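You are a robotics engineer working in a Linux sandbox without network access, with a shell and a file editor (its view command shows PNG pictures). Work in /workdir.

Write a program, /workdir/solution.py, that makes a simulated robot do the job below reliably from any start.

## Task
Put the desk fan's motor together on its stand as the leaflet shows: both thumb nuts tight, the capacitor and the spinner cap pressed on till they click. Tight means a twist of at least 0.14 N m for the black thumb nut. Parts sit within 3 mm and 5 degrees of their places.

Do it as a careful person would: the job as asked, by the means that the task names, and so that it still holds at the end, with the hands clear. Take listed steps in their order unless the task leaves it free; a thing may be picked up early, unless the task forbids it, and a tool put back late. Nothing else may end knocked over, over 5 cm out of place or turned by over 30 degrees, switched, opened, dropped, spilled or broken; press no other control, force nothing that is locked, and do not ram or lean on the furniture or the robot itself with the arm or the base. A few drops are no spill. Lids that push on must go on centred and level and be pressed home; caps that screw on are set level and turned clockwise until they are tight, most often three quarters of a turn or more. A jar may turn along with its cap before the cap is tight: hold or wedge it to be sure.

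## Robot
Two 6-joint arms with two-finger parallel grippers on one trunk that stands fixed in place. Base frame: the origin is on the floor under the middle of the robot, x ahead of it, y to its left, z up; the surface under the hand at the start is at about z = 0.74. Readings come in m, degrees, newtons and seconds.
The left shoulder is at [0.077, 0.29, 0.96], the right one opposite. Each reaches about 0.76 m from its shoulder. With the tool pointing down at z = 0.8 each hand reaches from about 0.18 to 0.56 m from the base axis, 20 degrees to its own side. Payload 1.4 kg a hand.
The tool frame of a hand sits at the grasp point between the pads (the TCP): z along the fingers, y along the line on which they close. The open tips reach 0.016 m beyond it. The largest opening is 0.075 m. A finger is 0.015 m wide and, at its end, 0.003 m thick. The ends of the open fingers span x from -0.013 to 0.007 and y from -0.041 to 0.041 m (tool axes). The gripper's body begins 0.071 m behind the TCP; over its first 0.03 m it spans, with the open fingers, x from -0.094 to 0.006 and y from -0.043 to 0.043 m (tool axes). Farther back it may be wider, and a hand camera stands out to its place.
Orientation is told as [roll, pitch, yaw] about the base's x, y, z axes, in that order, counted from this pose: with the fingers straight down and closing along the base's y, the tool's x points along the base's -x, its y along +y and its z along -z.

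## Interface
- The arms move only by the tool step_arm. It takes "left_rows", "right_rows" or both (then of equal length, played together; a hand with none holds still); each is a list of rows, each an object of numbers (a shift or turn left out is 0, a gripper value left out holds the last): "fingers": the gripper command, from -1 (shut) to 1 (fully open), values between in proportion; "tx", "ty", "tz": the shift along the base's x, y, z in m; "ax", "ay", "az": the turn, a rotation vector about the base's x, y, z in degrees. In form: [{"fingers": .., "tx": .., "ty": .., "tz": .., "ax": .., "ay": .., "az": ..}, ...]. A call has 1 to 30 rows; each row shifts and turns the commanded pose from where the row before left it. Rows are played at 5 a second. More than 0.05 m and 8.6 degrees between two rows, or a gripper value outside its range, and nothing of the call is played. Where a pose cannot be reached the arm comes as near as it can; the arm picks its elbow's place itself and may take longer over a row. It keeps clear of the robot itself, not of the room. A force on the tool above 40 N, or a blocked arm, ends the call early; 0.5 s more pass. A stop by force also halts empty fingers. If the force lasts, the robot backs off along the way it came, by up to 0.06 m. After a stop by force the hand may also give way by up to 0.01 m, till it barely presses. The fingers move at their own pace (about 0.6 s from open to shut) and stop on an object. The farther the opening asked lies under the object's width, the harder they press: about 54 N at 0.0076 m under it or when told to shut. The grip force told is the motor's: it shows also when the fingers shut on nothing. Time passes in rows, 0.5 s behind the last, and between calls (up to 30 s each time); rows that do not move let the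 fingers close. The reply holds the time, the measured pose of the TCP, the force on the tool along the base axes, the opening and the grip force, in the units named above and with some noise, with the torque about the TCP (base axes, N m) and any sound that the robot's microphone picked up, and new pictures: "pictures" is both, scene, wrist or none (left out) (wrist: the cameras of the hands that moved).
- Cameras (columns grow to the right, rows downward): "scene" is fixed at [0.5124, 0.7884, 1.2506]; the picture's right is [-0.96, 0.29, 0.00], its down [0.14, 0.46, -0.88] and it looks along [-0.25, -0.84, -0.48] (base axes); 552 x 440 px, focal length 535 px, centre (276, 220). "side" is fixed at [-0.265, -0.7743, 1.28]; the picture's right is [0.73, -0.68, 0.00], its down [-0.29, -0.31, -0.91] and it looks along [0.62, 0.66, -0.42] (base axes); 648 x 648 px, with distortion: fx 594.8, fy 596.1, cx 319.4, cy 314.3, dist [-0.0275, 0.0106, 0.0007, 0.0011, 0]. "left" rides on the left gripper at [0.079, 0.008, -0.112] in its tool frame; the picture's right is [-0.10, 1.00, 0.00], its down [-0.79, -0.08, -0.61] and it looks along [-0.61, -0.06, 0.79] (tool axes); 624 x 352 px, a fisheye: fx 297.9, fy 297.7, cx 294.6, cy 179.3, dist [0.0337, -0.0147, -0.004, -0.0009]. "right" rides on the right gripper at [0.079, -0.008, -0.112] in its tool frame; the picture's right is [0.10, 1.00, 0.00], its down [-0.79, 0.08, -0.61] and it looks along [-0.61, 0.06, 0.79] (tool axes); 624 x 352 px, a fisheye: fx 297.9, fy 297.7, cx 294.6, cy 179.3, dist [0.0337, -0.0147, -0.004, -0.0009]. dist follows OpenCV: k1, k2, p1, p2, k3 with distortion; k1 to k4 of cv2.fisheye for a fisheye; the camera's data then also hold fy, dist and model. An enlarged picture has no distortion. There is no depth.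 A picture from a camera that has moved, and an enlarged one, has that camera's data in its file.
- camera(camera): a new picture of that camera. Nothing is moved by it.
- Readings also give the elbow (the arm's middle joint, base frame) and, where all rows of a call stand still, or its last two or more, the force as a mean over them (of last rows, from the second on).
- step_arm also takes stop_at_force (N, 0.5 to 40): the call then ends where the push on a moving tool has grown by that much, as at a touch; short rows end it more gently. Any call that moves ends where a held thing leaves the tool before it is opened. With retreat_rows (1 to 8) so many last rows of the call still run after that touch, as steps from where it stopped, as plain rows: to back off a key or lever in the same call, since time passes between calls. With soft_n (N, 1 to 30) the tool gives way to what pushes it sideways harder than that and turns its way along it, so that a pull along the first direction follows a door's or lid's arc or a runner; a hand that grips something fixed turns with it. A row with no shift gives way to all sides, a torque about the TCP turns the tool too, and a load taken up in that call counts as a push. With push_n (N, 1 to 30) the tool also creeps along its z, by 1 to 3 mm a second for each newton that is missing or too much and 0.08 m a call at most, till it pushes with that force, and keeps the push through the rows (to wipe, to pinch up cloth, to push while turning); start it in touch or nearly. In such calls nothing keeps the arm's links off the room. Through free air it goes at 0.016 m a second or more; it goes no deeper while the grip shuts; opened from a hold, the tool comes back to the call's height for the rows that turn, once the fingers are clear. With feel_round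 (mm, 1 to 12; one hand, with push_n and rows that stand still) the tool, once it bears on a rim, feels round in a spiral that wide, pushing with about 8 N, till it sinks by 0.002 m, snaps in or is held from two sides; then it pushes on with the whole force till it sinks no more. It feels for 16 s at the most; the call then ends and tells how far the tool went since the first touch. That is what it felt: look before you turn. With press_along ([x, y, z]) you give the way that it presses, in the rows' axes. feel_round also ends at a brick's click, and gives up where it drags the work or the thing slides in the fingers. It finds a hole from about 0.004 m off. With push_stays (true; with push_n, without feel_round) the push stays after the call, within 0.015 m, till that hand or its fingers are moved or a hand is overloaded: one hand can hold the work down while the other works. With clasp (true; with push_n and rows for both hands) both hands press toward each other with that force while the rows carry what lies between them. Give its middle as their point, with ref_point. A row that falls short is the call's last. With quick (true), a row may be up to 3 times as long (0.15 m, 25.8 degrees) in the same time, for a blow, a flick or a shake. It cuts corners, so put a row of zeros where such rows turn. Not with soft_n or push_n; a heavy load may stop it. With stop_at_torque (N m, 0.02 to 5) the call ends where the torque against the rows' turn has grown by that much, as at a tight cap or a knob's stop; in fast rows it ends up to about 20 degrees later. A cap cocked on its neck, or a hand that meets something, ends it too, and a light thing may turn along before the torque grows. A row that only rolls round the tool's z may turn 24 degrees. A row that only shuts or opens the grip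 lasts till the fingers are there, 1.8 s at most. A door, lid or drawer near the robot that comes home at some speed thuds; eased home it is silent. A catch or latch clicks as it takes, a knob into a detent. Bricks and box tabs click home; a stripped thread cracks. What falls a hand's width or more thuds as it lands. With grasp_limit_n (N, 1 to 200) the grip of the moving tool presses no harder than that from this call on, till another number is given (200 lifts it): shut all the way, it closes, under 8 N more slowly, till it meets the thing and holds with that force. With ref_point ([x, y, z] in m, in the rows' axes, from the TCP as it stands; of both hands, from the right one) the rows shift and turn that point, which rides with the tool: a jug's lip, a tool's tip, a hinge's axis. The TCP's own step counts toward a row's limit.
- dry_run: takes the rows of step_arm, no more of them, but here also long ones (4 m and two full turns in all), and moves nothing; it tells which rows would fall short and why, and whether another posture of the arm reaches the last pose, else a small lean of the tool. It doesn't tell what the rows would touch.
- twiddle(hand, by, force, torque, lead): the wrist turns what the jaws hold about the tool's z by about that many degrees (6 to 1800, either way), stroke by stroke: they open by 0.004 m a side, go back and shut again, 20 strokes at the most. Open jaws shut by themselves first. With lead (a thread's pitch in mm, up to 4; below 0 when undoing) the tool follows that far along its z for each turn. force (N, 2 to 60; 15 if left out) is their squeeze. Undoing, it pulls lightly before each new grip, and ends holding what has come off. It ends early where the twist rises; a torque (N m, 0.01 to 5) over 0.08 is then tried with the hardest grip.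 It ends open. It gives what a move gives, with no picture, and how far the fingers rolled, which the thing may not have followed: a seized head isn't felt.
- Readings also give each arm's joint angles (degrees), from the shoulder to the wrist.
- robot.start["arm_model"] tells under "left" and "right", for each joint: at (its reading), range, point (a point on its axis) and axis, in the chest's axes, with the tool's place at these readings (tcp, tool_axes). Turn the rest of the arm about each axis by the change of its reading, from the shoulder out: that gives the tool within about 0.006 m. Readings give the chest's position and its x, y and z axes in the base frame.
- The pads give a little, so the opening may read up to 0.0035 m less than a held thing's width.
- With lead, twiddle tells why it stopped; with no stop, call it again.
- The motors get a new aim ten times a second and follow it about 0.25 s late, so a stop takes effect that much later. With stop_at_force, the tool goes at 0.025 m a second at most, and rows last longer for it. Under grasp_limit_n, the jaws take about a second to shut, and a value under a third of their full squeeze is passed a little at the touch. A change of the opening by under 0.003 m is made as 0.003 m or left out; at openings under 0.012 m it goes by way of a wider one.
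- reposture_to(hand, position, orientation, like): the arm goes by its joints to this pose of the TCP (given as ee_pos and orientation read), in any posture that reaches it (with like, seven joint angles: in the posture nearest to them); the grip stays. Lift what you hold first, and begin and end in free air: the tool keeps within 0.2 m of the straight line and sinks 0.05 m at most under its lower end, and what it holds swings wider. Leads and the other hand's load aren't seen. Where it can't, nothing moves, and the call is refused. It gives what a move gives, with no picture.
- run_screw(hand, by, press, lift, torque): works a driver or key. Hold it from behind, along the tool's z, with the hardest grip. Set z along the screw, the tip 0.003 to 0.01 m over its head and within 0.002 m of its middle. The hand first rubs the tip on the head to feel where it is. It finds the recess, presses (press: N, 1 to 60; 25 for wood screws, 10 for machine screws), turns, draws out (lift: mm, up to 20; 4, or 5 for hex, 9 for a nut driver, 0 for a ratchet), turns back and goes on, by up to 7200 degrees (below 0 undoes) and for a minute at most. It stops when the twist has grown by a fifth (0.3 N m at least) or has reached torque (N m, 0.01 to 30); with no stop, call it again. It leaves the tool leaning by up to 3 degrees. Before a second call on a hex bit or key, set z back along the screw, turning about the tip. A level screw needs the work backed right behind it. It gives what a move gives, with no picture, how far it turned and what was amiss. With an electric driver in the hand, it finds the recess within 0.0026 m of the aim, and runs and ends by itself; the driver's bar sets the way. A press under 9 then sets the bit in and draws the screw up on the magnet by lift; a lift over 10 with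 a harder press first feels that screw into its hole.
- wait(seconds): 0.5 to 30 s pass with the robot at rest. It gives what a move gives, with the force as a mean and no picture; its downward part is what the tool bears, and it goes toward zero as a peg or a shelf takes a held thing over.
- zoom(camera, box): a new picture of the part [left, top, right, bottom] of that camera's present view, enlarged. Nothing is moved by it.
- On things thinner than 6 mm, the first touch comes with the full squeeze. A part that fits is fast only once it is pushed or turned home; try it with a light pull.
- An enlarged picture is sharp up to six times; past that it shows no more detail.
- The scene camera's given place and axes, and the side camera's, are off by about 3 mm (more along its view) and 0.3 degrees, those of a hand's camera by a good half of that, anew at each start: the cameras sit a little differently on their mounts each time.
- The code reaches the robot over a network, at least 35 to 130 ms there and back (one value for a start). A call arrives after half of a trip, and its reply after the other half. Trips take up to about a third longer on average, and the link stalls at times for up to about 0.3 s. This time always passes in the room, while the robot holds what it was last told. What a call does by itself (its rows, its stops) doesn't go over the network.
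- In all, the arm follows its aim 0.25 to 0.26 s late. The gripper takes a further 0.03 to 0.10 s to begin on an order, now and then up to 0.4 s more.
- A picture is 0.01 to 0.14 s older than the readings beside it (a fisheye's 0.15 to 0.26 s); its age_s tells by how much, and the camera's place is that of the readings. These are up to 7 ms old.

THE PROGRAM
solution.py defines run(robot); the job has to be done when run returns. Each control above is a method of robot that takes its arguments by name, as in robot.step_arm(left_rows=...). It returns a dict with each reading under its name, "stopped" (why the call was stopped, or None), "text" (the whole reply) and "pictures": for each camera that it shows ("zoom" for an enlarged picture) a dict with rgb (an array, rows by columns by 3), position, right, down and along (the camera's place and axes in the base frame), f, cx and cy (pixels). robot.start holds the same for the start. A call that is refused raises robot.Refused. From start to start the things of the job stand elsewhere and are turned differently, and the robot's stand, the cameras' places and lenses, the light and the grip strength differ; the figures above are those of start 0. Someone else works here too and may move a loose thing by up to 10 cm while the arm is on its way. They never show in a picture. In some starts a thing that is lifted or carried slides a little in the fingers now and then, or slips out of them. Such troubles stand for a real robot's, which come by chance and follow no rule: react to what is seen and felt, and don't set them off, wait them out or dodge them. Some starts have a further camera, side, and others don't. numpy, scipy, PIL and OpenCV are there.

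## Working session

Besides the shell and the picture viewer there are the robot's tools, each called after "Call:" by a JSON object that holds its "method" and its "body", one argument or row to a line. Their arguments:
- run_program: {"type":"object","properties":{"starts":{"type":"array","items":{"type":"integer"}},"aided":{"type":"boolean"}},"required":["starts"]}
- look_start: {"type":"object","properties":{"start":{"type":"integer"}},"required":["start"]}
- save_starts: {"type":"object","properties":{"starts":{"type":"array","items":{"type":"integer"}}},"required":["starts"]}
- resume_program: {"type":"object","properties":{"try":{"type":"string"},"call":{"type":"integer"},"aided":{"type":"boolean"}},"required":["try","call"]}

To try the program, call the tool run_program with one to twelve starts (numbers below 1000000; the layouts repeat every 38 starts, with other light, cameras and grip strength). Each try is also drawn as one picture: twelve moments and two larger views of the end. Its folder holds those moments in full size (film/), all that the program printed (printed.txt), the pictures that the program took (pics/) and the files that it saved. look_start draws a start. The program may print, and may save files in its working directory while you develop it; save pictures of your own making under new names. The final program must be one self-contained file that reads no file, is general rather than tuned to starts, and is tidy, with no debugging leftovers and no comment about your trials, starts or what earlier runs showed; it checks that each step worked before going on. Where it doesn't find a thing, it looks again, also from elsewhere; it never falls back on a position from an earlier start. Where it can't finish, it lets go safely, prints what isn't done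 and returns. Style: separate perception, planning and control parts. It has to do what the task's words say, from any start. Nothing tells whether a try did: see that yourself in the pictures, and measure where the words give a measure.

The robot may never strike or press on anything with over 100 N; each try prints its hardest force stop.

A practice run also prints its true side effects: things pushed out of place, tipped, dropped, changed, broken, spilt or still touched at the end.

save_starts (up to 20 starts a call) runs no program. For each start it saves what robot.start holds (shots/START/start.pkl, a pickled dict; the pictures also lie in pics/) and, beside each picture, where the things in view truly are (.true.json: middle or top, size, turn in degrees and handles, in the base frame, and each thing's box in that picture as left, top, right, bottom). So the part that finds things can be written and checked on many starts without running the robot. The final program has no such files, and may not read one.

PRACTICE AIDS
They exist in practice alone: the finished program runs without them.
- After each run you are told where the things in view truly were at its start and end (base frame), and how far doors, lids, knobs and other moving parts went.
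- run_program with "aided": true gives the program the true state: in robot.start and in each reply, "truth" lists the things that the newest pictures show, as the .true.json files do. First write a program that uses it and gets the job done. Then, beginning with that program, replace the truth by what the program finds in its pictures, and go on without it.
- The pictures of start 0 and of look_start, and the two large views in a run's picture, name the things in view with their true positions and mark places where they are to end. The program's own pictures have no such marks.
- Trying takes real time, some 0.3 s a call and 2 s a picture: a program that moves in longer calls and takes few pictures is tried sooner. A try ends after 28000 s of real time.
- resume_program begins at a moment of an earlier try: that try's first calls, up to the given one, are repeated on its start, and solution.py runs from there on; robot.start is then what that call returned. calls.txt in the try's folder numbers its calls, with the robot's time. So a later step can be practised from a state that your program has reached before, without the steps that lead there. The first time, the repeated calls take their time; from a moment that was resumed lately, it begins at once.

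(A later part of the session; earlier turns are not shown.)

```bash
cd /workdir && cat src/00_head.py src/10_solid.py src/15_things.py
```

```text
"""Puts the desk fan's motor together on its stand, in the order of the leaflet.

The parts of the program, from top to bottom:
  geometry    rotations and rigid poses (4 x 4 matrices, metres)
  shapes      the stand, the parts and the hand as convex solids with round holes
  perception  finds the parts by colour and fits their shapes to the edges in the pictures
  arm model   kinematics, and the error of the readings as learnt from the pictures
  planning    chooses views, grasps and paths that are in reach and clear
  control     moves the arms and takes the pictures
  the job     the steps of the leaflet, each checked before the next
"""
import functools
import itertools

import cv2
import numpy as np
from scipy.spatial import ConvexHull
from scipy.spatial.transform import Rotation

MM = 0.001
UP = np.array([0.0, 0.0, 1.0])


# ======================================================================================
# Geometry
# ======================================================================================

def unit(v):
    v = np.asarray(v, float)
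    return v / np.maximum(np.linalg.norm(v, axis=-1, keepdims=True), 1e-12)


def turn(vector):
    """Rotation matrix of a rotation vector in radians."""
    return cv2.Rodrigues(np.asarray(vector, float).reshape(3, 1))[0]


def turns(axis, radians):
    """Rotation matrices about one unit axis, for an array of angles."""
    cross = np.cross(np.eye(3), axis)
    radians = np.asarray(radians, float)[..., None, None]
    return np.eye(3) + np.sin(radians) * cross + (1 - np.cos(radians)) * (cross @ cross)


def turn_vector(rotation):
    return Rotation.from_matrix(rotation).as_rotvec()


def about(axis, degrees):
    return turn(unit(axis) * np.radians(degrees))


def yawed(degrees):
    return about(UP, degrees)


def swing(a, b):
    """The smallest rotation that takes direction a to direction b."""
    a, b = unit(a), unit(b)
    axis = np.cross(a, b)
    if np.linalg.norm(axis) < 1e-9:
        axis = np.cross(a, np.eye(3)[np.argmin(np.abs(a))])
    return about(axis, angle_between(a, b))


def angle_between(a, b):
    return float(np.degrees(np.arccos(np.clip(unit(a) @ unit(b), -1, 1))))


def heading(v):
    return float(np.degrees(np.arctan2(v[1], v[0])))


def wrap(degrees, period=360.0):
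    return (degrees + period / 2) % period - period / 2


def pose(position=(0, 0, 0), rotation=None):
    """One pose, or a stack of them."""
    position, rotation = np.asarray(position, float), np.eye(3) if rotation is None else np.asarray(rotation)
    out = np.zeros(np.broadcast_shapes(position.shape[:-1], rotation.shape[:-2]) + (4, 4))
    out[..., :3, :3], out[..., :3, 3], out[..., 3, 3] = rotation, position, 1
    return out


def inverse(T):
    back = np.swapaxes(T[..., :3, :3], -1, -2)
    return pose(-np.einsum("...ij,...j->...i", back, T[..., :3, 3]), back)


def carry(T, points):
    """Points (or one point) moved by a pose, or by each pose of a stack."""
    points = np.asarray(points, float)
    origin = T[..., None, :3, 3] if points.ndim > 1 else T[..., :3, 3]
    return points @ np.swapaxes(T[..., :3, :3], -1, -2) + origin


def shifted(T, shift):
    return pose(T[..., :3, 3] + shift, T[..., :3, :3])


def nudged(T, twist):
    """T shifted by twist[:3] and turned about its own origin by twist[3:]."""
    return pose(T[:3, 3] + twist[:3], turn(twist[3:]) @ T[:3, :3])


def twist_between(A, B):
    """The twist with nudged(A, twist) == B."""
    return np.r_[B[:3, 3] - A[:3, 3], turn_vector(B[:3, :3] @ A[:3, :3].T)]


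def lever(offset):
    """Turns a twist into that of a point at this offset."""
    return np.block([[np.eye(3), np.cross(offset, np.eye(3))], [np.zeros((3, 3)), np.eye(3)]])


def both(rotation):
    """Rotates both halves of a twist."""
    return np.kron(np.eye(2), rotation)


def doubt_of(shift, tilt, spin=None, frame=np.eye(3)):
    """Covariance of a twist that is known to within shift (m), tilt and spin (degrees)."""
    angles = np.broadcast_to(tilt, 2).tolist() + [tilt if spin is None else spin]
    return both(frame) @ np.diag(np.r_[np.broadcast_to(shift, 3), np.radians(angles)] ** 2) @ both(frame).T


def tilt_of(T):
    return angle_between(T[:3, 2], UP)


# ======================================================================================
# Shapes
# ======================================================================================

class Solid:
    """A convex body, given by points in mm, with round holes (x, y, radius) along z.

    It keeps points on its edges with the normals of the two faces that meet there. An edge
    shows in a picture where it is sharp or where it lies on the outline. A solid of weight 0
    only hides what is behind it. A sheet has no edges but the line through its points.
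    """

    def __init__(self, points, holes=(), weight=1.0, spacing=1.5, sheet=False):
        points = np.asarray(points, float) * MM
        hull = ConvexHull(points)
        self.corners = points[hull.vertices]
        self.planes = hull.equations[np.unique(hull.equations.round(6) + 0.0, axis=0, return_index=True)[1]]
        self.holes = np.array(holes, float).reshape(-1, 3) * MM
        self.centre = (points.min(0) + points.max(0)) / 2
        self.half = points.max(0) - self.centre
        self.radius = np.linalg.norm(points - self.centre, axis=1).max()
        normals = hull.equations[:, :3]
        lines = []
        for face, (triangle, neighbours) in enumerate(zip(hull.simplices, hull.neighbors)):
            for k, other in enumerate(neighbours):
                if other > face and normals[face] @ normals[other] < 1 - 1e-8:
                    lines.append((points[triangle[k - 1]], points[triangle[k - 2]], normals[face], normals[other]))
        if sheet:
            lines = [(a, b, UP, -UP) for a, b in zip(points, points[1:])]
        for x, y, r in self.holes:
            count = int(np.clip(r / MM * 6, 20, 60))
            for side, z in ((1, points[:, 2].max()), (-1, points[:, 2].min())):
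                rim = ring(r * (1 + 3.3 / count ** 2), z, x, y, count)
                for a, b in zip(rim, np.roll(rim, 1, axis=0)):
                    lines.append((a, b, side * UP, unit([x, y, z] - (a + b) / 2)))
        rows = []
        for a, b, first, second in lines:
            length = np.linalg.norm(b - a)
            count = int(np.ceil(length / (spacing * MM)))
            rows += [np.r_[a + (b - a) * (k + 0.5) / count, (b - a) / length, first, second, weight * length / count]
                     for k in range(count)]
        self.edges = np.array(rows).reshape(-1, 13)

    def blocks(self, points, eye):
        """Whether the body stands between each point and the eye."""
        rays = eye - points
        lengths = np.linalg.norm(rays, axis=1)
        rays = rays / lengths[:, None]
        result = np.zeros(len(points), bool)
        near = np.flatnonzero(np.linalg.norm(np.cross(self.centre - points, rays), axis=1) < self.radius)
        if len(near) == 0:
            return result
        start, rays = points[near], rays[near]
        slope = rays @ self.planes[:, :3].T
        height = start @ self.planes[:, :3].T + self.planes[:, 3] + 0.08 * MM
        reach = -height / np.where(np.abs(slope) < 1e-9, 1e-9, slope)
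        enter = np.maximum(np.where(slope < -1e-9, reach, -np.inf).max(1), 0.0)
        leave = np.minimum(np.where(slope >= -1e-9, reach, np.inf).min(1), lengths[near])
        hit = leave > enter
        leave = np.where(hit, leave, enter)
        for x, y, r in self.holes:
            ends = [np.linalg.norm((start + rays * t[:, None])[:, :2] - (x, y), axis=1) for t in (enter, leave)]
            hit &= np.maximum(*ends) > r + 0.08 * MM
        result[near] = hit
        return result

    def distance(self, points):
        """A lower bound of each point's distance from the body; negative inside."""
        return (points @ self.planes[:, :3].T + self.planes[:, 3]).max(1)


class Shape:
    """A rigid thing made of solids. Its probes are the points that stand for it in tests of clearance."""

    def __init__(self, solids, probe_spacing=3 * MM):
        self.solids = list(solids)
        self.corners = np.vstack([s.corners for s in self.solids])
        self.centre = (self.corners.min(0) + self.corners.max(0)) / 2
        self.radius = np.linalg.norm(self.corners - self.centre, axis=1).max()
        self.hull = self.corners[ConvexHull(self.corners).vertices]
        edges = np.vstack([s.edges for s in self.solids])
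        self.probes = edges[np.unique(np.round(edges[:, :3] / probe_spacing), axis=0, return_index=True)[1], :3]
        edges = edges[edges[:, 12] > 0]
        self.points, self.tangents = edges[:, 0:3], edges[:, 3:6]
        self.first, self.second, self.lengths = edges[:, 6:9], edges[:, 9:12], edges[:, 12]
        self.sharp = np.einsum("ij,ij->i", self.first, self.second) < 0.75

    def blocks(self, points, eye):
        hidden = np.zeros(len(points), bool)
        for solid in self.solids:
            free = np.flatnonzero(~hidden)
            hidden[free] = solid.blocks(points[free], eye)
        return hidden

    def distance(self, points, most):
        """Each point's distance from the shape, as far as it is less than most."""
        result = np.full(len(points), most)
        near = np.flatnonzero(np.linalg.norm(points - self.centre, axis=1) < self.radius + most)
        for solid in self.solids if len(near) else []:
            index = near[np.all(np.abs(points[near] - solid.centre) < solid.half + most, axis=1)]
            result[index] = np.minimum(result[index], solid.distance(points[index]))
        return result

    def edges_seen_from(self, eye):
        """Indices of the edge points that show from the eye (given in the shape's own frame)."""
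        rays = eye - self.points
        first = np.einsum("ij,ij->i", rays, self.first) > 0
        second = np.einsum("ij,ij->i", rays, self.second) > 0
        index = np.flatnonzero((first != second) | (self.sharp & first))
        return index[~self.blocks(self.points[index], eye)]


def ring(radius, z, x=0.0, y=0.0, count=36):
    angles = (np.arange(count) + 0.5) * 2 * np.pi / count
    return np.c_[x + radius * np.cos(angles), y + radius * np.sin(angles), np.full(count, z)]


def lathe(profile, x=0.0, y=0.0, bore=0.0, count=36, **options):
    """A round solid from (radius, z) pairs."""
    points = np.vstack([ring(r * (1 + 3.3 / count ** 2), z, x, y, count) for r, z in profile])
    return Solid(points, [(x, y, bore)] if bore else (), **options)


def cylinder(radius, bottom, top, x=0.0, y=0.0, **options):
    return lathe([(radius, bottom), (radius, top)], x, y, **options)


def box(xs, ys, zs, **options):
    return Solid(list(itertools.product(xs, ys, zs)), **options)


def slab(half, corner, bottom, top, **options):
    """A square plate with rounded corners."""
    spots = itertools.product((corner - half, half - corner), repeat=2)
    return Solid(np.vstack([ring(corner * 1.008, z, x, y, 24) for x, y in spots for z in (bottom, top)]), **options)


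def rounded_box(xs, ys, zs, radius, **options):
    ball = np.vstack([ring(np.cos(a), np.sin(a), count=12) for a in np.radians(np.arange(-75, 76, 30))])
    ball = radius * ball / np.abs(ball).max(0)
    spots = itertools.product(*[(low + radius, high - radius) for low, high in (xs, ys, zs)])
    return Solid(np.vstack([ball + spot for spot in spots]), **options)




def corner_spots(half=25.5):
    return list(itertools.product((half, -half), repeat=2))


def stand_shape():
    """The stand, seen from the motor's axis on the table; x points to the capacitor's clip."""
    solids = [rounded_box((-60, 85), (-55, 55), (0, 12), 2.7), slab(31, 4.7, 12, 15.4),
              cylinder(12, 15.4, 23, bore=7.9, count=48)]
    solids += [cylinder(5.15, 15.4, 35, x, y) for x, y in corner_spots()]
    tip = [(2.4 * np.cos(a), 82.6 + 2.4 * np.sin(a)) for a in np.radians([0, 20, 40, 60, 80])]
    for s in (1, -1):
        solids += [lathe([(2.4, 35)] + tip, 25.5 * s, 25.5 * s, count=24),
                   box((29.4 * s, 31.1 * s), (-21, 21), (15.4, 21.5)),
                   box((-21, 21), (29.4 * s, 31.1 * s), (15.4, 21.5)),
                   box((49.4, 71), (19 * s, 21.85 * s), (12, 18.7)),
                   box((49.4, 52.3), (9.1 * s, 19 * s), (12, 18.7)),
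                   box((68.1, 71), (9.1 * s, 19 * s), (12, 18.7))]
    return Shape(solids)


def stator_shape():
    holes = [(x, y, 3.1) for x, y in corner_spots()] + [(0, 0, 18.25)]
    return Shape([slab(31, 5.2, 0, 18, holes=holes), cylinder(27, 18, 26, bore=19, weight=0),
                  cylinder(27, -8, 0, bore=19, weight=0)])


def rotor_shape():
    return Shape([lathe([(3, 0), (3.9, 1), (3.9, 16)], weight=0.3), cylinder(17, 16, 34, count=48),
                  cylinder(3.9, 34, 68.6), lathe([(2.95, 68.6), (2.95, 104), (2, 105)])])


def shell_shape():
    vents = [(19 * np.cos(a), 19 * np.sin(a), 3.87) for a in np.radians(np.arange(22.5, 360, 45))]
    solids = [slab(31, 5, 13, 16, holes=[(x, y, 3.1) for x, y in corner_spots()] + vents + [(0, 0, 4.3)]),
              cylinder(9, 16, 21, bore=4.3)]
    solids += [cylinder(5.4, 0, 13, x, y, bore=3.1, weight=0.5) for x, y in corner_spots()]
    for s in (1, -1):
        solids += [box((29.2 * s, 31 * s), (-21, 21), (4, 13), weight=0.5),
                   box((-21, 21), (29.2 * s, 31 * s), (4, 13), weight=0.5)]
    return Shape(solids)


def blade_shape():
    rim = np.array([(15.5, 7, 15), (30.4, 17.4, 15), (40.3, 27.9, 15.2), (46.8, 32.5, 15.3), (54.9, 34.4, 15.5),
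                    (66, 31.4, 15.4), (82, 11.1, 11.1), (79.8, -18.3, 6.7), (61.8, -39.1, 3.5), (49, -43.1, 3.5),
                    (38.4, -41.9, 3.4), (31, -37.3, 3.3), (24.6, -30.2, 3.3), (13.2, -11, 3.4)])
    return Shape([cylinder(17, 0, 26, bore=3.25, count=48)]
                 + [Solid(rim @ yawed(a).T, weight=0.15, sheet=True) for a in (0, 120, 240)])


def finger_solids(side, gap):
    """A finger in the tool's frame: its tip, its shank and its foot."""
    def section(z, back, inner, front_outer, back_outer):
        corners = [(6.7, inner), (6.7, front_outer), (back, inner), (back, back_outer)]
        return [(x, side * (gap / MM / 2 + y), z) for x, y in corners]

    end = [(x, side * (gap / MM / 2 + y), 16) for x in (-3.3, 5.5) for y in (0.7, 2.0)]
    knee, root = section(-13.2, -31, 0.8, 7.6, 4.1), section(-56, -68, 3, 25.7, 8)
    solids = [Solid(end + section(15, -4.3, 0.5, 2.6, 1.5) + knee, spacing=1.0), Solid(knee + root, spacing=3),
              Solid(root + section(-71, -94, 3, 25.7, 14), weight=0, spacing=6)]
    for solid in solids[:2]:
        solid.edges[np.min(np.abs(solid.edges[:, 2:3] / MM - (-13.2, -56)), axis=1) < 0.01, 12] = 0
    return solids


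@functools.lru_cache(maxsize=None)
def hand_of_gap(millimetres):
    body = [box((-94, 7), (-50, 50), (-101, -70), weight=0, spacing=10),
            cylinder(33, -170, -101, -44, weight=0, spacing=12, count=12),
            box((-90, 10), (-40, 40), (-275, -170), weight=0, spacing=20),
            box((-15, 80), (-14, 14), (-145, -125), weight=0, spacing=10)]
    fingers = finger_solids(1, millimetres * MM) + finger_solids(-1, millimetres * MM)
    shape = Shape(fingers + body)
    shape.sharp[:] = False
    return shape


def hand_shape(gap):
    """The hand in the tool's frame, without its camera."""
    return hand_of_gap(round(gap / MM * 2) / 2)


CAMERA_BODY = Shape([lathe([(12, -146), (22, -132), (22, -116), (12, -102)], 88, 0, count=8, weight=0, spacing=8)])
ROBOT_SHELF = Shape([box((-100, 150), (-420, 420), (835, 890), weight=0, spacing=10)])


class Kind:
    """A kind of thing. Lengths come in mm.

    fold: how many turns about its z look alike (0: it is round). two_way: it is the same upside down.
    seats: where it belongs on the stand. mouth: how far over a seat it begins to engage.
    widths: across x, y and, if it may be taken by its ends, z. holds: the heights at which the pads may take it.
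    """

    def __init__(self, name, shape, fold, two_way=False, seats=(), mouth=0, widths=(), holds=()):
        self.name, self.shape, self.fold, self.two_way = name, shape, fold, two_way
        self.seats = [pose(np.array(seat) * MM) for seat in seats]
        self.mouth, self.widths, self.holds = mouth * MM, np.array(widths) * MM, np.array(holds) * MM
        self.flip = pose(2 * shape.centre * UP, about((0, 1, 0), 180))
        self.alike = pose(rotation=turns(UP, np.linspace(0, 2 * np.pi, fold or 36, endpoint=False)))
        if two_way:
            self.alike = np.concatenate([self.alike, self.alike @ self.flip])
        self.tumbles = len(widths) == 3


STAND = Kind("stand", stand_shape(), 1, widths=(62, 62), holds=(19,))
BUSH = Kind("bush", Shape([cylinder(7, 0, 16, bore=4.2, count=48)]), 0, True,
            seats=[(0, 0, 15)], mouth=8, widths=(14, 14, 16), holds=(13, 11, 8))
STATOR = Kind("stator", stator_shape(), 4, True, seats=[(0, 0, 35)], mouth=50, widths=(62, 62), holds=(8, 11))
ROTOR = Kind("rotor", rotor_shape(), 0, seats=[(0, 0, 15)], mouth=30, widths=(7.8, 7.8), holds=(56, 62))
COLLAR = Kind("collar", Shape([cylinder(7, 0, 11, bore=4.3, count=48)]), 0, True,
              seats=[(0, 0, 49)], mouth=71, widths=(14, 14, 11), holds=(5.5, 7.5))
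SHELL = Kind("shell", shell_shape(), 4, seats=[(0, 0, 53)], mouth=54, widths=(62, 62), holds=(8, 11))
NUT = Kind("thumb nut", Shape([cylinder(9.8, 3, 13, bore=2.85, count=48), cylinder(5.9, 0, 3, bore=2.85)]), 0,
           seats=[(25.5, 25.5, 69), (-25.5, -25.5, 69)], mouth=16, widths=(20, 20, 13), holds=(8, 10))
CAPACITOR = Kind("capacitor", Shape([rounded_box((-7, 7), (-18, 18), (0, 25), 1.6)]), 2,
                 seats=[(60.2, 0, 12)], mouth=7, widths=(14, 36, 25), holds=(16, 12.5))
BLADE = Kind("fan blade", blade_shape(), 3, seats=[(0, 0, 84)], mouth=36, widths=(34, 34), holds=(20.5, 22))
CAP = Kind("spinner cap", Shape([lathe([(12, 0), (11.4, 15), (8.3, 18.9), (5.7, 19.9), (0.3, 21)])]), 0,
           seats=[(0, 0, 110)], mouth=10, widths=(23.4, 23.4, 21), holds=(8, 11))
SMALL_BOARD = Kind("small board", Shape([box((-135, 135), (-70, 70), (0, 8), spacing=3)], 8 * MM), 2)
LARGE_BOARD = Kind("large board", Shape([box((-145, 145), (-100, 100), (0, 8), spacing=3)], 8 * MM), 2)
```

```bash
cd /workdir && cat src/20_fit.py src/30_kin.py
```

```text
# ======================================================================================
# Perception
# ======================================================================================

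class Picture:
    """A picture with its lens and the pose of its camera (x right, y down, z ahead)."""

    def __init__(self, data):
        self.rgb = data.get("rgb")
        axes = np.array([data["right"], data["down"], data["along"]], float).T
        self.pose = pose(data["position"], Rotation.from_matrix(axes).as_matrix())
        self.focal = np.array([data["f"], data.get("fy", data["f"])], float)
        self.centre = np.array([data["cx"], data["cy"]], float) - 0.5
        self.fisheye = data.get("model") == "fisheye"
        self.dist = np.array(data.get("dist", np.zeros(5)), float)
        self.size = np.array(self.rgb.shape[1::-1])
        self.blockers = []
        self._gradients = {}

    @property
    def eye(self):
        return self.pose[:3, 3]

    def _bend(self, r):
        """Distance from the picture's centre, in focal lengths, of a ray r = tan(angle) off the axis."""
        k = self.dist
        if self.fisheye:
            a = np.arctan(r)
            return a * (1 + k[0] * a ** 2 + k[1] * a ** 4 + k[2] * a ** 6 + k[3] * a ** 8)
        return r * (1 + k[0] * r ** 2 + k[1] * r ** 4)

    def project(self, points):
        local = (np.atleast_2d(points) - self.eye) @ self.pose[:3, :3]
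        flat = local[:, :2] / np.maximum(local[:, 2:], 1e-4)
        r = np.maximum(np.linalg.norm(flat, axis=1, keepdims=True), 1e-9)
        return self.centre + self.focal * flat * self._bend(r) / r

    def rays(self, pixels):
        flat = (np.atleast_2d(pixels) - self.centre) / self.focal
        bent = np.maximum(np.linalg.norm(flat, axis=1, keepdims=True), 1e-9)
        table = np.tan(np.linspace(0, 1.4, 4000))
        r = np.interp(bent, self._bend(table), table)
        return unit(np.c_[flat * r / bent, np.ones(len(flat))]) @ self.pose[:3, :3].T

    def at_height(self, pixels, z):
        """Where the rays through these pixels meet the level z."""
        rays = self.rays(pixels)
        return self.eye + rays * (z - self.eye[2]) / np.minimum(rays[:, 2:], -0.02)

    def contains(self, pixels, margin=2):
        return np.all((pixels >= margin) & (pixels <= self.size - 1 - margin), axis=1)

    def pixels_per_metre(self, point):
        across = unit(np.cross(point - self.eye, self.pose[:3, 1]))
        return float(np.linalg.norm(np.diff(self.project([point, point + MM * across]), axis=0)) / MM)

    def hidden(self, points, others=()):
        """Whether the hands or the other things, as (shape, pose), hide these points."""
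        result = np.zeros(len(points), bool)
        for shape, T in list(self.blockers) + list(others):
            back = inverse(T)
            result |= shape.blocks(carry(back, points), carry(back, self.eye))
        return result

    def gradients(self, blur=1.0):
        """Products of the colour gradients (xx, xy, yy), in units of the picture's grain."""
        if blur not in self._gradients:
            image = cv2.GaussianBlur(np.sqrt(self.rgb.astype(np.float32) + 12), (0, 0), blur)
            gx = cv2.Scharr(image, cv2.CV_32F, 1, 0, scale=1 / 32)
            gy = cv2.Scharr(image, cv2.CV_32F, 0, 1, scale=1 / 32)
            tensor = np.dstack([(gx * gx).sum(2), (gx * gy).sum(2), (gy * gy).sum(2)])
            grain = max(np.percentile(tensor[::3, ::3, 0] + tensor[::3, ::3, 2], 35), (0.025 / blur) ** 2)
            self._gradients[blur] = (tensor / grain).astype(np.float32)
        return self._gradients[blur]


def edge_strength(tensor, normals):
    """From 0 to 1: how clearly the picture has an edge across these normals. Also the plain gradient."""
    nx, ny = normals[..., 0], normals[..., 1]
    across = np.maximum(tensor[..., 0] * nx * nx + 2 * tensor[..., 1] * nx * ny + tensor[..., 2] * ny * ny, 1e-9)
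    aligned = across / (tensor[..., 0] + tensor[..., 2] + 1e-6)
    return across / (across + 12.0) * np.clip((aligned - 0.7) / 0.2, 0, 1), np.sqrt(across)


class Outline:
    """The edges of a shape at a pose as they would show in a picture."""

    def __init__(self, picture, shape, T, others=(), most=700):
        index = shape.edges_seen_from(carry(inverse(T), picture.eye))
        pixels = picture.project(carry(T, shape.points[index]))
        whole = shape.lengths[index].sum()
        index = index[picture.contains(pixels, 3)]
        index = index[~picture.hidden(carry(T, shape.points[index]), others)]
        self.share = shape.lengths[index].sum() / max(whole, 1e-9)
        self.index = index[::1 + len(index) // most]
        self.picture, self.shape = picture, shape
        self.place(T)

    def place(self, T):
        self.points = carry(T, self.shape.points[self.index])
        self.pixels = self.picture.project(self.points)
        tangents = self.shape.tangents[self.index] @ T[:3, :3].T
        along = self.picture.project(self.points + 1e-4 * tangents) - self.pixels
        self.normals = unit(along[:, ::-1] * (1, -1))
        self.weights = np.linalg.norm(along, axis=1) / 1e-4 * self.shape.lengths[self.index]

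    def slopes(self):
        """How far each edge point moves across its edge, in pixels for a metre along each axis."""
        moved = [self.picture.project(self.points + 1e-4 * axis) - self.pixels for axis in np.eye(3)]
        return np.einsum("kij,ij->ik", np.array(moved), self.normals) / 1e-4

    def matches(self, reach, blur=1.0):
        """Offsets and strengths of the picture's edges along each normal, within reach pixels."""
        steps = np.arange(-np.ceil(reach) - 1, np.ceil(reach) + 1.1, max(0.5, blur / 2))
        grid = (self.pixels[:, None] + steps[None, :, None] * self.normals[:, None]).astype(np.float32)
        tensor = cv2.remap(self.picture.gradients(blur), grid[..., 0], grid[..., 1], cv2.INTER_LINEAR)
        strength, size = edge_strength(tensor, self.normals[:, None])
        before, here, after = size[:, :-2], size[:, 1:-1], size[:, 2:]
        peak = (here > before) & (here >= after)
        finer = 0.5 * (before - after) / np.minimum(before - 2 * here + after, -1e-9)
        strength = np.where(peak, strength[:, 1:-1] * (here / (size.max(1, keepdims=True) + 1e-9)) ** 0.3, 0)
        offsets = steps[1:-1] + np.where(peak, finer, 0) * (steps[1] - steps[0])
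        best = np.argsort(-strength, axis=1)[:, :4]
        return np.take_along_axis(offsets, best, 1), np.take_along_axis(strength, best, 1)

    def support(self, tolerance=1.2):
        """For each edge point, from 0 to 1: how well the picture bears it out."""
        offsets, strength = self.matches(3 * tolerance)
        return (strength * np.exp(-0.5 * (offsets / tolerance) ** 2)).max(1)


class Fit:
    """A pose found in pictures, how well its edges are borne out (score, 0 to 1), the share of them
    that is in view, and the information matrix of its twist."""

    def __init__(self, T, score=0.0, share=0.0, information=None):
        self.pose, self.score, self.share = T, score, share
        self.information = np.zeros((6, 6)) if information is None else information


def fit_edges(pictures, shape, T, reach, belief=None, others=()):
    """Moves the shape from the pose T, which is up to reach (m) off, onto the edges in the pictures.

    belief is (pose, information matrix): what is known of the pose without the pictures.
    """
    believed, firmness = belief or (T, np.linalg.inv(doubt_of(0.03, 15)))
    scales = [picture.pixels_per_metre(T[:3, 3]) for picture in pictures]
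    widths = [max(reach * max(scales) / 2, 1.5)]
    while widths[-1] > 0.9:
        widths.append(max(widths[-1] * 0.55, 0.8))
    outlines, information = [], np.zeros((6, 6))
    for stage, widest in enumerate(widths + [0.8]):
        if stage % 2 == 0 or stage == len(widths):
            outlines = [Outline(picture, shape, T, others) for picture in pictures]
        terms = []
        for outline, scale in zip(outlines, scales):
            if len(outline.index) < 8:
                continue
            width = max(widest * scale / max(scales), 0.8)
            outline.place(T)
            slopes = outline.slopes()
            jacobian = np.c_[slopes, np.cross(outline.points - T[:3, 3], slopes)]
            terms.append((jacobian, outline.weights, width, *outline.matches(2.5 * width, 2.0 if width > 4 else 1.0)))
        if not terms:
            return Fit(T)
        twist, lead = np.zeros(6), twist_between(T, believed)
        for _ in range(8):
            information, pull = np.zeros((6, 6)), firmness @ lead
            for jacobian, weights, width, offsets, strength in terms:
                odds = strength * np.exp(-0.5 * ((offsets - (jacobian @ twist)[:, None]) / width) ** 2)
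                odds *= (weights / (12 * width ** 2) / (odds.sum(1) + 0.15))[:, None]
                information += jacobian.T @ (jacobian * odds.sum(1)[:, None])
                pull += jacobian.T @ (odds * offsets).sum(1)
            twist = np.linalg.solve(information + firmness, pull)
        T = nudged(T, twist)
    outlines = [outline for outline in outlines if len(outline.index) >= 8]
    for outline in outlines:
        outline.place(T)
    score = np.average(np.concatenate([outline.support() for outline in outlines]),
                       weights=np.concatenate([outline.weights for outline in outlines]))
    return Fit(T, float(score), max(outline.share for outline in outlines), information)


def slide_outlines(picture, shape, guesses, reach, others=(), keep=4, grain=0.5 * MM):
    """Slides the outline of each guess over the picture by up to reach (m); gives the best poses."""
    scale = picture.pixels_per_metre(guesses[0][:3, 3])
    cell = max(2, int(round(grain * scale)))
    span = int(np.ceil(reach * scale / cell))
    tensor = picture.gradients(1.0 if cell < 4 else 2.0)
    maps = []
    for angle in np.arange(12) * np.pi / 12:
        strength, size = edge_strength(tensor, np.array([np.cos(angle), np.sin(angle)], np.float32))
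        strength = cv2.dilate(strength * size / (size + 4), np.ones((cell + 1, cell + 1), np.uint8))
        strength = cv2.GaussianBlur(strength[cell // 2::cell, cell // 2::cell], (0, 0), 0.7)
        maps.append(np.pad(strength - 0.6 * cv2.blur(strength, (11, 11)), span + 1))
    found = []
    for T in guesses:
        outline = Outline(picture, shape, T, others, most=260)
        if len(outline.index) < 12:
            continue
        bins = np.round(np.arctan2(outline.normals[:, 1], outline.normals[:, 0]) * 12 / np.pi).astype(int) % 12
        total = np.zeros((2 * span + 1, 2 * span + 1), np.float32)
        for (u, v), k, weight in zip((outline.pixels // cell).astype(int) + 1, bins, outline.weights):
            total += np.float32(weight) * maps[k][v:v + 2 * span + 1, u:u + 2 * span + 1]
        v, u = np.unravel_index(total.argmax(), total.shape)
        old, new = picture.rays(picture.project(T[:3, 3]) + [(0, 0), ((u - span) * cell, (v - span) * cell)])
        moved = pose(picture.eye + new * np.linalg.norm(T[:3, 3] - picture.eye), swing(old, new) @ T[:3, :3])
        found.append((total.max() / outline.weights.sum() * outline.share ** 0.3, moved))
    return [T for _, T in sorted(found, key=lambda item: -item[0])[:keep]]


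# ======================================================================================
# Arm model
# ======================================================================================

TOOL_DOWN = np.diag([-1.0, 1.0, -1.0])


def tool_rotation(yaw, lean=0.0):
    """The tool's axes with the fingers down and leaning away from the camera, then turned by yaw."""
    return turns(UP, np.radians(yaw)) @ turns([0, -1.0, 0], np.radians(lean)) @ TOOL_DOWN


class Chain:
    """The arm as its motors know it: a turning base, three parallel joints and a wrist of two.

    Joint angles are in radians; all methods take one of a kind or a stack.
    """

    def __init__(self, model, chest):
        real = [k for k, axis in enumerate(model["axis"]) if np.linalg.norm(axis) > 0.5]
        self.real = real
        self.at = np.radians(model["at"])[real]
        self.limits = np.radians(model["range"])[real]
        self.points = np.array(model["point"])[real] + chest
        self.axes = unit(np.array(model["axis"])[real])
        self.tool = pose(np.array(model["tcp"]) + chest,
                         Rotation.from_matrix(np.array(model["tool_axes"]).T).as_matrix())
        self.outward = np.cross(self.axes[1], UP)
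        wrist = self.points[4] + self.axes[4] * ((self.points[5] - self.points[4]) @ self.axes[4])
        self.wrist = carry(inverse(self.tool), wrist)
        plane = (np.vstack([self.points[1:4], wrist]) - self.points[0]) @ (self.outward + 1j * UP)
        self.shoulder, self.links = plane[0], np.diff(plane)

    def frames(self, q):
        """The tool's pose, and a point on each joint's axis and its direction."""
        q = np.asarray(q, float)
        T, points, axes = np.broadcast_to(np.eye(4), q.shape[:-1] + (4, 4)), [], []
        for k, (point, axis) in enumerate(zip(self.points, self.axes)):
            points.append(carry(T, point))
            axes.append(T[..., :3, :3] @ axis)
            rotation = turns(axis, q[..., k] - self.at[k])
            T = T @ pose(point - rotation @ point, rotation)
        return T @ self.tool, np.stack(points, -2), np.stack(axes, -2)

    def forward(self, q):
        return self.frames(q)[0]

    def solve(self, T):
        """Joint angles for a tool pose, elbow up, whatever the limits; nan beyond the arm's length."""
        def angle(a, b, axis):
            return np.arctan2(np.cross(a, b) @ axis, np.sum(a * b, -1) - (a @ axis) * (b @ axis))

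        pitch, side, roll = self.axes[3:]
        wrist = carry(T, self.wrist) - self.points[0]
        base = angle(self.outward, wrist, self.axes[0])
        rest = turns(self.axes[0], -base) @ T[..., :3, :3] @ self.tool[:3, :3].T
        pointing = rest @ roll
        level = np.cross(side, pitch) * np.sign(np.cross(side, pitch) @ roll)
        aside = (np.arcsin(np.clip(pointing @ pitch, -1, 1)) * np.sign(np.cross(side, level) @ pitch)
                 - angle(level, roll, side))
        bow = angle(turns(side, aside) @ roll, pointing, pitch)
        spin = angle(side, turns(side, -aside) @ turns(pitch, -bow) @ rest @ side, roll)
        upper, fore, hand = self.links
        span = np.hypot(wrist[..., 0], wrist[..., 1]) + 1j * wrist[..., 2] - self.shoulder - hand * np.exp(-1j * bow)
        cosine = (abs(span) ** 2 + abs(upper) ** 2 - abs(fore) ** 2) / (2 * abs(span) * abs(upper))
        raised = abs(upper) * np.exp(1j * (np.angle(span) + np.arccos(np.where(np.abs(cosine) < 1, cosine, np.nan))))
        with np.errstate(invalid="ignore"):
            first, second = -np.angle(raised / upper), -np.angle((span - raised) / fore)
        q = self.at + np.stack([base, first, second - first, bow - second, aside, spin], -1)
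        middle = self.limits.mean(1)
        return middle + wrap(q - middle, 2 * np.pi)

    def slack(self, q):
        """How far, in degrees, the posture is from a joint's limit or from the stretched elbow."""
        stretched = self.at[2] + np.angle(self.links[1] / self.links[0])
        margins = np.minimum(q - self.limits[:, 0], self.limits[:, 1] - q).min(-1)
        return np.nan_to_num(np.degrees(np.minimum(margins, (q[..., 2] - stretched) / 2 - 0.1)), nan=-90.0)

    def loads(self, q):
        """The torques of the arm's own weight on its joints (N m)."""
        T, points, axes = self.frames(q)
        centres = [(points[..., k, :] + points[..., k + 1, :]) / 2 for k in range(1, 5)] + [carry(T, (-0.035, 0, -0.1))]
        torques = np.zeros(np.shape(q))
        for last, (mass, centre) in enumerate(zip((1.3, 1.0, 0.45, 0.4, 0.75), centres), 2):
            moments = np.cross(centre[..., None, :] - points[..., :last, :], -9.81 * mass * UP)
            torques[..., :last] += np.sum(moments * axes[..., :last, :], -1)
        return torques


class TrueArm:
    """Where the tool really is for given joint readings.

    Its errors: the joints' zeros (6), their give under the arm's weight (4), the play in them, which
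    changes as they move (6), the place of the base (6) and that of the tool on the wrist (6).
    The first joint bears no weight, so it trails its motor by its backlash either way.
    """

    ZERO, GIVE, PLAY, BASE, TOOL = slice(0, 6), slice(6, 10), slice(10, 16), slice(16, 22), slice(22, 28)
    PLAY_SIZE = np.radians([0.06, 0.05, 0.05, 0.12, 0.12, 0.12])
    BACKLASH = np.radians(0.12)

    def __init__(self, chain):
        self.chain, self.trail = chain, 0.0
        self.errors = np.zeros(28)
        self.errors[self.GIVE] = np.radians([0.03, 0.03, 0.5, 0.4])
        self.doubt = np.r_[np.radians([1.5, 0.6, 1.0, 3.0, 1.3, 2.6, 0.05, 0.12, 0.45, 0.5]), self.PLAY_SIZE,
                           np.array([6, 4, 3]) * MM, np.radians([0.25, 0.35, 0.1]),
                           np.full(3, 0.6 * MM), np.radians([0.2] * 3)]

    def _bent(self, q):
        bend = self.errors[self.ZERO] + self.errors[self.PLAY]
        return bend + np.r_[0, self.errors[self.GIVE], 0] * self.chain.loads(q) - self.trail * np.eye(6)[0]

    def follow(self, motion):
        """Takes note of a motion of the joints."""
        self.trail = float(np.clip(self.trail + motion[0], -self.BACKLASH, self.BACKLASH))

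    def _ends(self):
        foot = self.chain.points[0]
        return nudged(pose(foot), self.errors[self.BASE]) @ pose(-foot), nudged(np.eye(4), self.errors[self.TOOL])

    def forward(self, q):
        base, tool = self._ends()
        return base @ self.chain.forward(q + self._bent(q)) @ tool

    def solve(self, T):
        """The joint readings at which the tool is really at T."""
        base, tool = self._ends()
        real = self.chain.solve(inverse(base) @ T @ inverse(tool))
        return real - self._bent(real - self._bent(real))

    def slopes(self, q, point):
        """The twist, at a point that rides with the tool, for a unit of each error."""
        T, points, axes = self.chain.frames(q + self._bent(q))
        joints = np.r_[np.cross(axes, point - points).T, axes.T]
        return np.c_[joints, (joints * self.chain.loads(q))[:, 1:5], joints, lever(point - points[0]),
                     lever(point - T[:3, 3]) @ both(T[:3, :3])]
```

```bash
cd /workdir && cat src/35_world.py src/40_eyes.py
```

```text
# ======================================================================================
# What is believed of the room
# ======================================================================================

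TABLE = 0.74
BOARD_TOP = TABLE + 8 * MM
KINDS = (STAND, SMALL_BOARD, LARGE_BOARD, BUSH, STATOR, ROTOR, COLLAR, SHELL, NUT, NUT, CAPACITOR, BLADE, CAP)
STATES = 2 * 28 + 6 * len(KINDS)


class Room:
    pose = np.eye(4)

    def slopes(self, point):
        return np.zeros((6, STATES))


ROOM = Room()


def read_pose(readings, side):
    rotation = Rotation.from_euler("xyz", readings[side + "_orientation"], degrees=True).as_matrix()
    return pose(readings[side + "_ee_pos"], rotation @ TOOL_DOWN)


class Hand:
    """An arm's joint readings (q), its opening, its camera's place on it and what it holds."""

    def __init__(self, side, start, states):
        self.side, self.states = side, states
        self.chain = Chain(start["arm_model"][side], np.array(start["chest position"]))
        self.model = TrueArm(self.chain)
        self.base = self.chain.points[0]
        self.lens = Picture(start["pictures"][side])
        self.told_mount = inverse(read_pose(start, side)) @ self.lens.pose
        self.mount = self.told_mount
        self.q, self.gap = self.chain.solve(read_pose(start, side)), start[side + "_finger_gap"]
        self.q_when_seen = self.q
        self.load = None

    @property
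    def pose(self):
        return self.model.forward(self.q)

    def bodies(self):
        T = self.pose
        return [(hand_shape(self.gap), T), (CAMERA_BODY, T)]

    def slopes(self, point):
        out = np.zeros((6, STATES))
        out[:, self.states] = self.model.slopes(self.q, point)
        return out

    def correct(self, step):
        self.model.errors += step[self.states]


class Thing:
    """A thing of the job. Its pose is kept in the frame of its parent: the room, the stand or a hand."""

    def __init__(self, kind, states):
        self.kind, self.shape, self.states = kind, kind.shape, states
        self.parent, self.local = ROOM, None

    @property
    def found(self):
        return self.local is not None

    @property
    def pose(self):
        return self.parent.pose @ self.local

    @property
    def centre(self):
        return carry(self.pose, self.shape.centre)

    def slopes(self, point):
        out = self.parent.slopes(point)
        out[:, self.states] = lever(point - self.pose[:3, 3]) @ both(self.parent.pose[:3, :3])
        return out

    def correct(self, step):
        if self.found:
            self.local = nudged(self.local, step[self.states])


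class World:
    """A Kalman filter over the errors of both arms and the poses of the things."""

    def __init__(self, start):
        self.hands = [Hand(side, start, slice(28 * k, 28 * k + 28)) for k, side in enumerate(("left", "right"))]
        self.things = [Thing(kind, slice(56 + 6 * k, 62 + 6 * k)) for k, kind in enumerate(KINDS)]
        self.stand, self.boards, self.parts = self.things[0], self.things[1:3], self.things[3:]
        self.fixtures = [(ROBOT_SHELF, np.eye(4))]
        self.covariance = np.diag(np.r_[np.tile(self.hands[0].model.doubt, 2), np.zeros(STATES - 56)] ** 2)

    def of_kind(self, kind):
        return [thing for thing in self.things if thing.kind is kind]

    def bodies(self, *left_out):
        return [(thing.shape, thing.pose) for thing in self.things if thing.found and thing not in left_out]

    def place(self, thing, parent, T, doubt):
        """Starts afresh with the thing at T on its parent; doubt is a covariance in the room's axes."""
        thing.parent, thing.local = parent, inverse(parent.pose) @ T
        self.covariance[thing.states, :] = self.covariance[:, thing.states] = 0
        self.loosen(thing, doubt)

    def loosen(self, thing, doubt):
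        axes = both(thing.parent.pose[:3, :3])
        self.covariance[thing.states, thing.states] += axes.T @ doubt @ axes

    def _slopes(self, thing, observer):
        point = thing.pose[:3, 3]
        return thing.slopes(point) - observer.slopes(point)

    def doubt(self, thing, observer):
        """Covariance of the thing's pose as it would show to the observer."""
        slopes = self._slopes(thing, observer)
        return slopes @ self.covariance @ slopes.T

    def forget_play(self, hand):
        """The farther an arm has moved since its last picture, the less is known of the play in it."""
        kept = np.exp(-0.03 - np.abs(hand.q - hand.q_when_seen).sum() / np.radians(50))
        play = np.arange(STATES)[hand.states][TrueArm.PLAY]
        hand.model.errors[TrueArm.PLAY] *= kept
        self.covariance[play, :] *= kept
        self.covariance[:, play] *= kept
        self.covariance[play, play] += (1 - kept ** 2) * TrueArm.PLAY_SIZE ** 2
        hand.q_when_seen = hand.q

    def observe(self, thing, observer, T, information):
        """Takes in that the thing shows at T from where the observer is believed to be."""
        seen, axes = inverse(observer.pose) @ T, observer.pose[:3, :3]
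        done = np.zeros(STATES)
        for _ in range(3):
            turned = both(observer.pose[:3, :3] @ axes.T)
            weight, slopes = turned @ information @ turned.T, self._slopes(thing, observer)
            shared = self.covariance @ slopes.T
            gain = shared @ np.linalg.solve(weight @ slopes @ shared + np.eye(6), weight)
            step = gain @ (twist_between(thing.pose, observer.pose @ seen) + slopes @ done) - done
            for item in self.hands + self.things:
                item.correct(step)
            done += step
        self.covariance -= gain @ shared.T
        self.covariance = (self.covariance + self.covariance.T) / 2
# ======================================================================================
# Measuring things with the hand cameras
# ======================================================================================

GOOD_FIT = 0.5


def sober(fit, thing, eye):
    """The information in a fit, less what small faults of the shape and the lens take from it."""
    shape, T = thing.shape, fit.pose
    centre = carry(T, shape.centre)
    distance = np.linalg.norm(centre - eye)
    depth = distance * (0.001 + 0.04 * MM / shape.radius)
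    floor = doubt_of((0.1 * MM, 0.1 * MM, depth), 0.06 + np.degrees(0.08 * MM / shape.radius),
                     frame=swing(UP, centre - eye))
    if thing.kind.fold == 0:
        floor += doubt_of(0, 0, 90, T[:3, :3])
    floor = lever(T[:3, 3] - centre) @ floor @ lever(T[:3, 3] - centre).T
    return np.linalg.solve(np.eye(6) + fit.information @ floor, fit.information)


def reach_of(shape, T, doubt):
    """How far the shape's edges may lie from where they are expected."""
    moves = [lever(corner - T[:3, 3])[:3] for corner in carry(T, shape.hull[::max(1, len(shape.hull) // 12)])]
    return 2.5 * np.sqrt(max(np.linalg.eigvalsh(move @ doubt @ move.T)[-1] for move in moves))


def attitudes(kind):
    """Rotations that stand for all the ways in which a loose thing may lie."""
    def tilted(degrees, count):
        return [yawed(a) @ about((0, 1, 0), degrees) for a in np.linspace(0, 360, count, endpoint=False)]

    if kind.fold == 0:
        ways = tilted(0, 1) + tilted(25, 8) + tilted(65, 12) + tilted(90, 24)[:12 if kind.two_way else 24]
        return ways if kind.two_way else ways + tilted(115, 12) + tilted(155, 8) + tilted(180, 1)
    if kind.tumbles:
        faces = [about((0, 1, 0), a) for a in (0, 25, -25, 65, 90, 115)] + [about((1, 0, 0), 90)]
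        faces += [about((1, 0, 0), a) @ face for a in (15, -15) for face in (faces[0], faces[4])]
        return [yawed(a) @ face for a in range(0, 180, 15) for face in faces]
    leans = [np.eye(3)] + [about(yawed(a)[0], 11) for a in range(0, 360, 72) if kind.seats]
    return [lean @ yawed(a) for a in np.arange(0, 360 / kind.fold, 10) for lean in leans]


class Eyes:
    def __init__(self, robot, world):
        self.robot, self.world = robot, world
        self.random = np.random.default_rng(0)

    def adopt(self, hand, data):
        picture = Picture(data)
        picture.hand = hand
        hand.q = hand.chain.solve(picture.pose @ inverse(hand.told_mount))
        self.world.forget_play(hand)
        return self.aligned(picture)

    def aligned(self, picture):
        """Puts the picture's camera where it is now believed to be."""
        picture.pose = picture.hand.pose @ picture.hand.mount
        picture.blockers = [body for hand in self.world.hands for body in hand.bodies()[:1 + (hand is not picture.hand)]]
        return picture

    def wide(self, hand):
        return self.adopt(hand, self.robot.camera(camera=hand.side)["pictures"][hand.side])

    def zoom(self, hand, points, margin):
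        """An enlarged picture of these points and the margin (m) around them; None if they are out of view."""
        lens = hand.lens
        lens.pose = hand.pose @ hand.mount
        pixels = lens.project(points)
        margin *= lens.pixels_per_metre(np.mean(points, axis=0))
        low, high = np.maximum(pixels.min(0) - margin, 0), np.minimum(pixels.max(0) + margin, lens.size)
        if np.any(high - low < 8):
            return None
        half = np.minimum(np.maximum((high - low) / 2, 52), lens.size / 2)
        middle = np.clip((low + high) / 2, half, lens.size - half)
        corners = [int(round(value)) for value in np.r_[middle - half, middle + half]]
        return self.adopt(hand, self.robot.zoom(camera=hand.side, box=corners)["pictures"]["zoom"])

    def close_up(self, hand, thing):
        doubt = self.world.doubt(thing, hand)
        margin = reach_of(thing.shape, thing.pose, doubt) + 3 * MM
        return self.zoom(hand, carry(thing.pose, thing.shape.hull), margin)

    def match(self, picture, thing):
        """The best fit of a thing near where it is expected."""
        self.aligned(picture)
        shape, T, others = thing.shape, thing.pose, self.world.bodies(thing)
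        doubt = self.world.doubt(thing, picture.hand)
        reach = reach_of(shape, T, doubt)
        belief = T, np.linalg.inv(4 * doubt + doubt_of(0.5 * MM, 0.5))
        starts = [T]
        if reach > 4 * MM:
            twists = self.random.multivariate_normal(np.zeros(6), doubt, int(min(reach / MM, 30)))
            guesses = [T] + [nudged(T, twist) for twist in twists]
            starts += slide_outlines(picture, shape, guesses, reach, others, 3, max(0.5 * MM, shape.radius / 100))
        fits = [fit_edges([picture], shape, start, min(reach + 0.5 * MM, 4 * MM), belief, others) for start in starts]
        return max(fits, key=lambda fit: fit.score)

    def accept(self, picture, thing, fit):
        self.world.observe(thing, picture.hand, fit.pose, sober(fit, thing, picture.eye))

    def measure(self, hand, thing, picture=None):
        """Looks at a thing where it is expected and takes in what shows; tells whether it was there."""
        picture = picture or self.close_up(hand, thing)
        if picture is None:
            return False
        fit = self.match(picture, thing)
        if fit.score < GOOD_FIT or fit.share < 0.15:
            return False
        self.accept(picture, thing, fit)
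        return True

    def calibrate(self, hand):
        """Finds the camera's true place on the hand from the open fingers."""
        fingers = hand_shape(hand.gap)
        tips = [(x, side * 0.045, z) for x, z in ((0.007, 0.016), (-0.03, -0.015)) for side in (1, -1)]
        picture = self.zoom(hand, carry(hand.pose, tips), 8 * MM)
        picture.blockers = []
        belief = hand.pose, np.linalg.inv(doubt_of(2 * MM, 0.2))
        fit = fit_edges([picture], fingers, hand.pose, 5 * MM, belief)
        if fit.score > GOOD_FIT:
            hand.mount = inverse(fit.pose) @ picture.pose
        return fit

    def identify(self, picture, thing, centre, reach):
        """Fits of a thing that lies any way up with its middle near centre, the best first."""
        self.aligned(picture)
        shape, others = thing.shape, self.world.bodies(thing)
        guesses = [pose(centre - rotation @ shape.centre, rotation) for rotation in attitudes(thing.kind)]
        starts = slide_outlines(picture, shape, guesses, reach, others, 8, max(0.5 * MM, shape.radius / 60))
        firmness = np.linalg.inv(doubt_of(5 * MM, 12, 20))
        fits = [fit_edges([picture], shape, T, max(2.5 * MM, shape.radius / 10), (T, firmness), others) for T in starts]
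        return sorted(fits, key=lambda fit: -fit.score)
```

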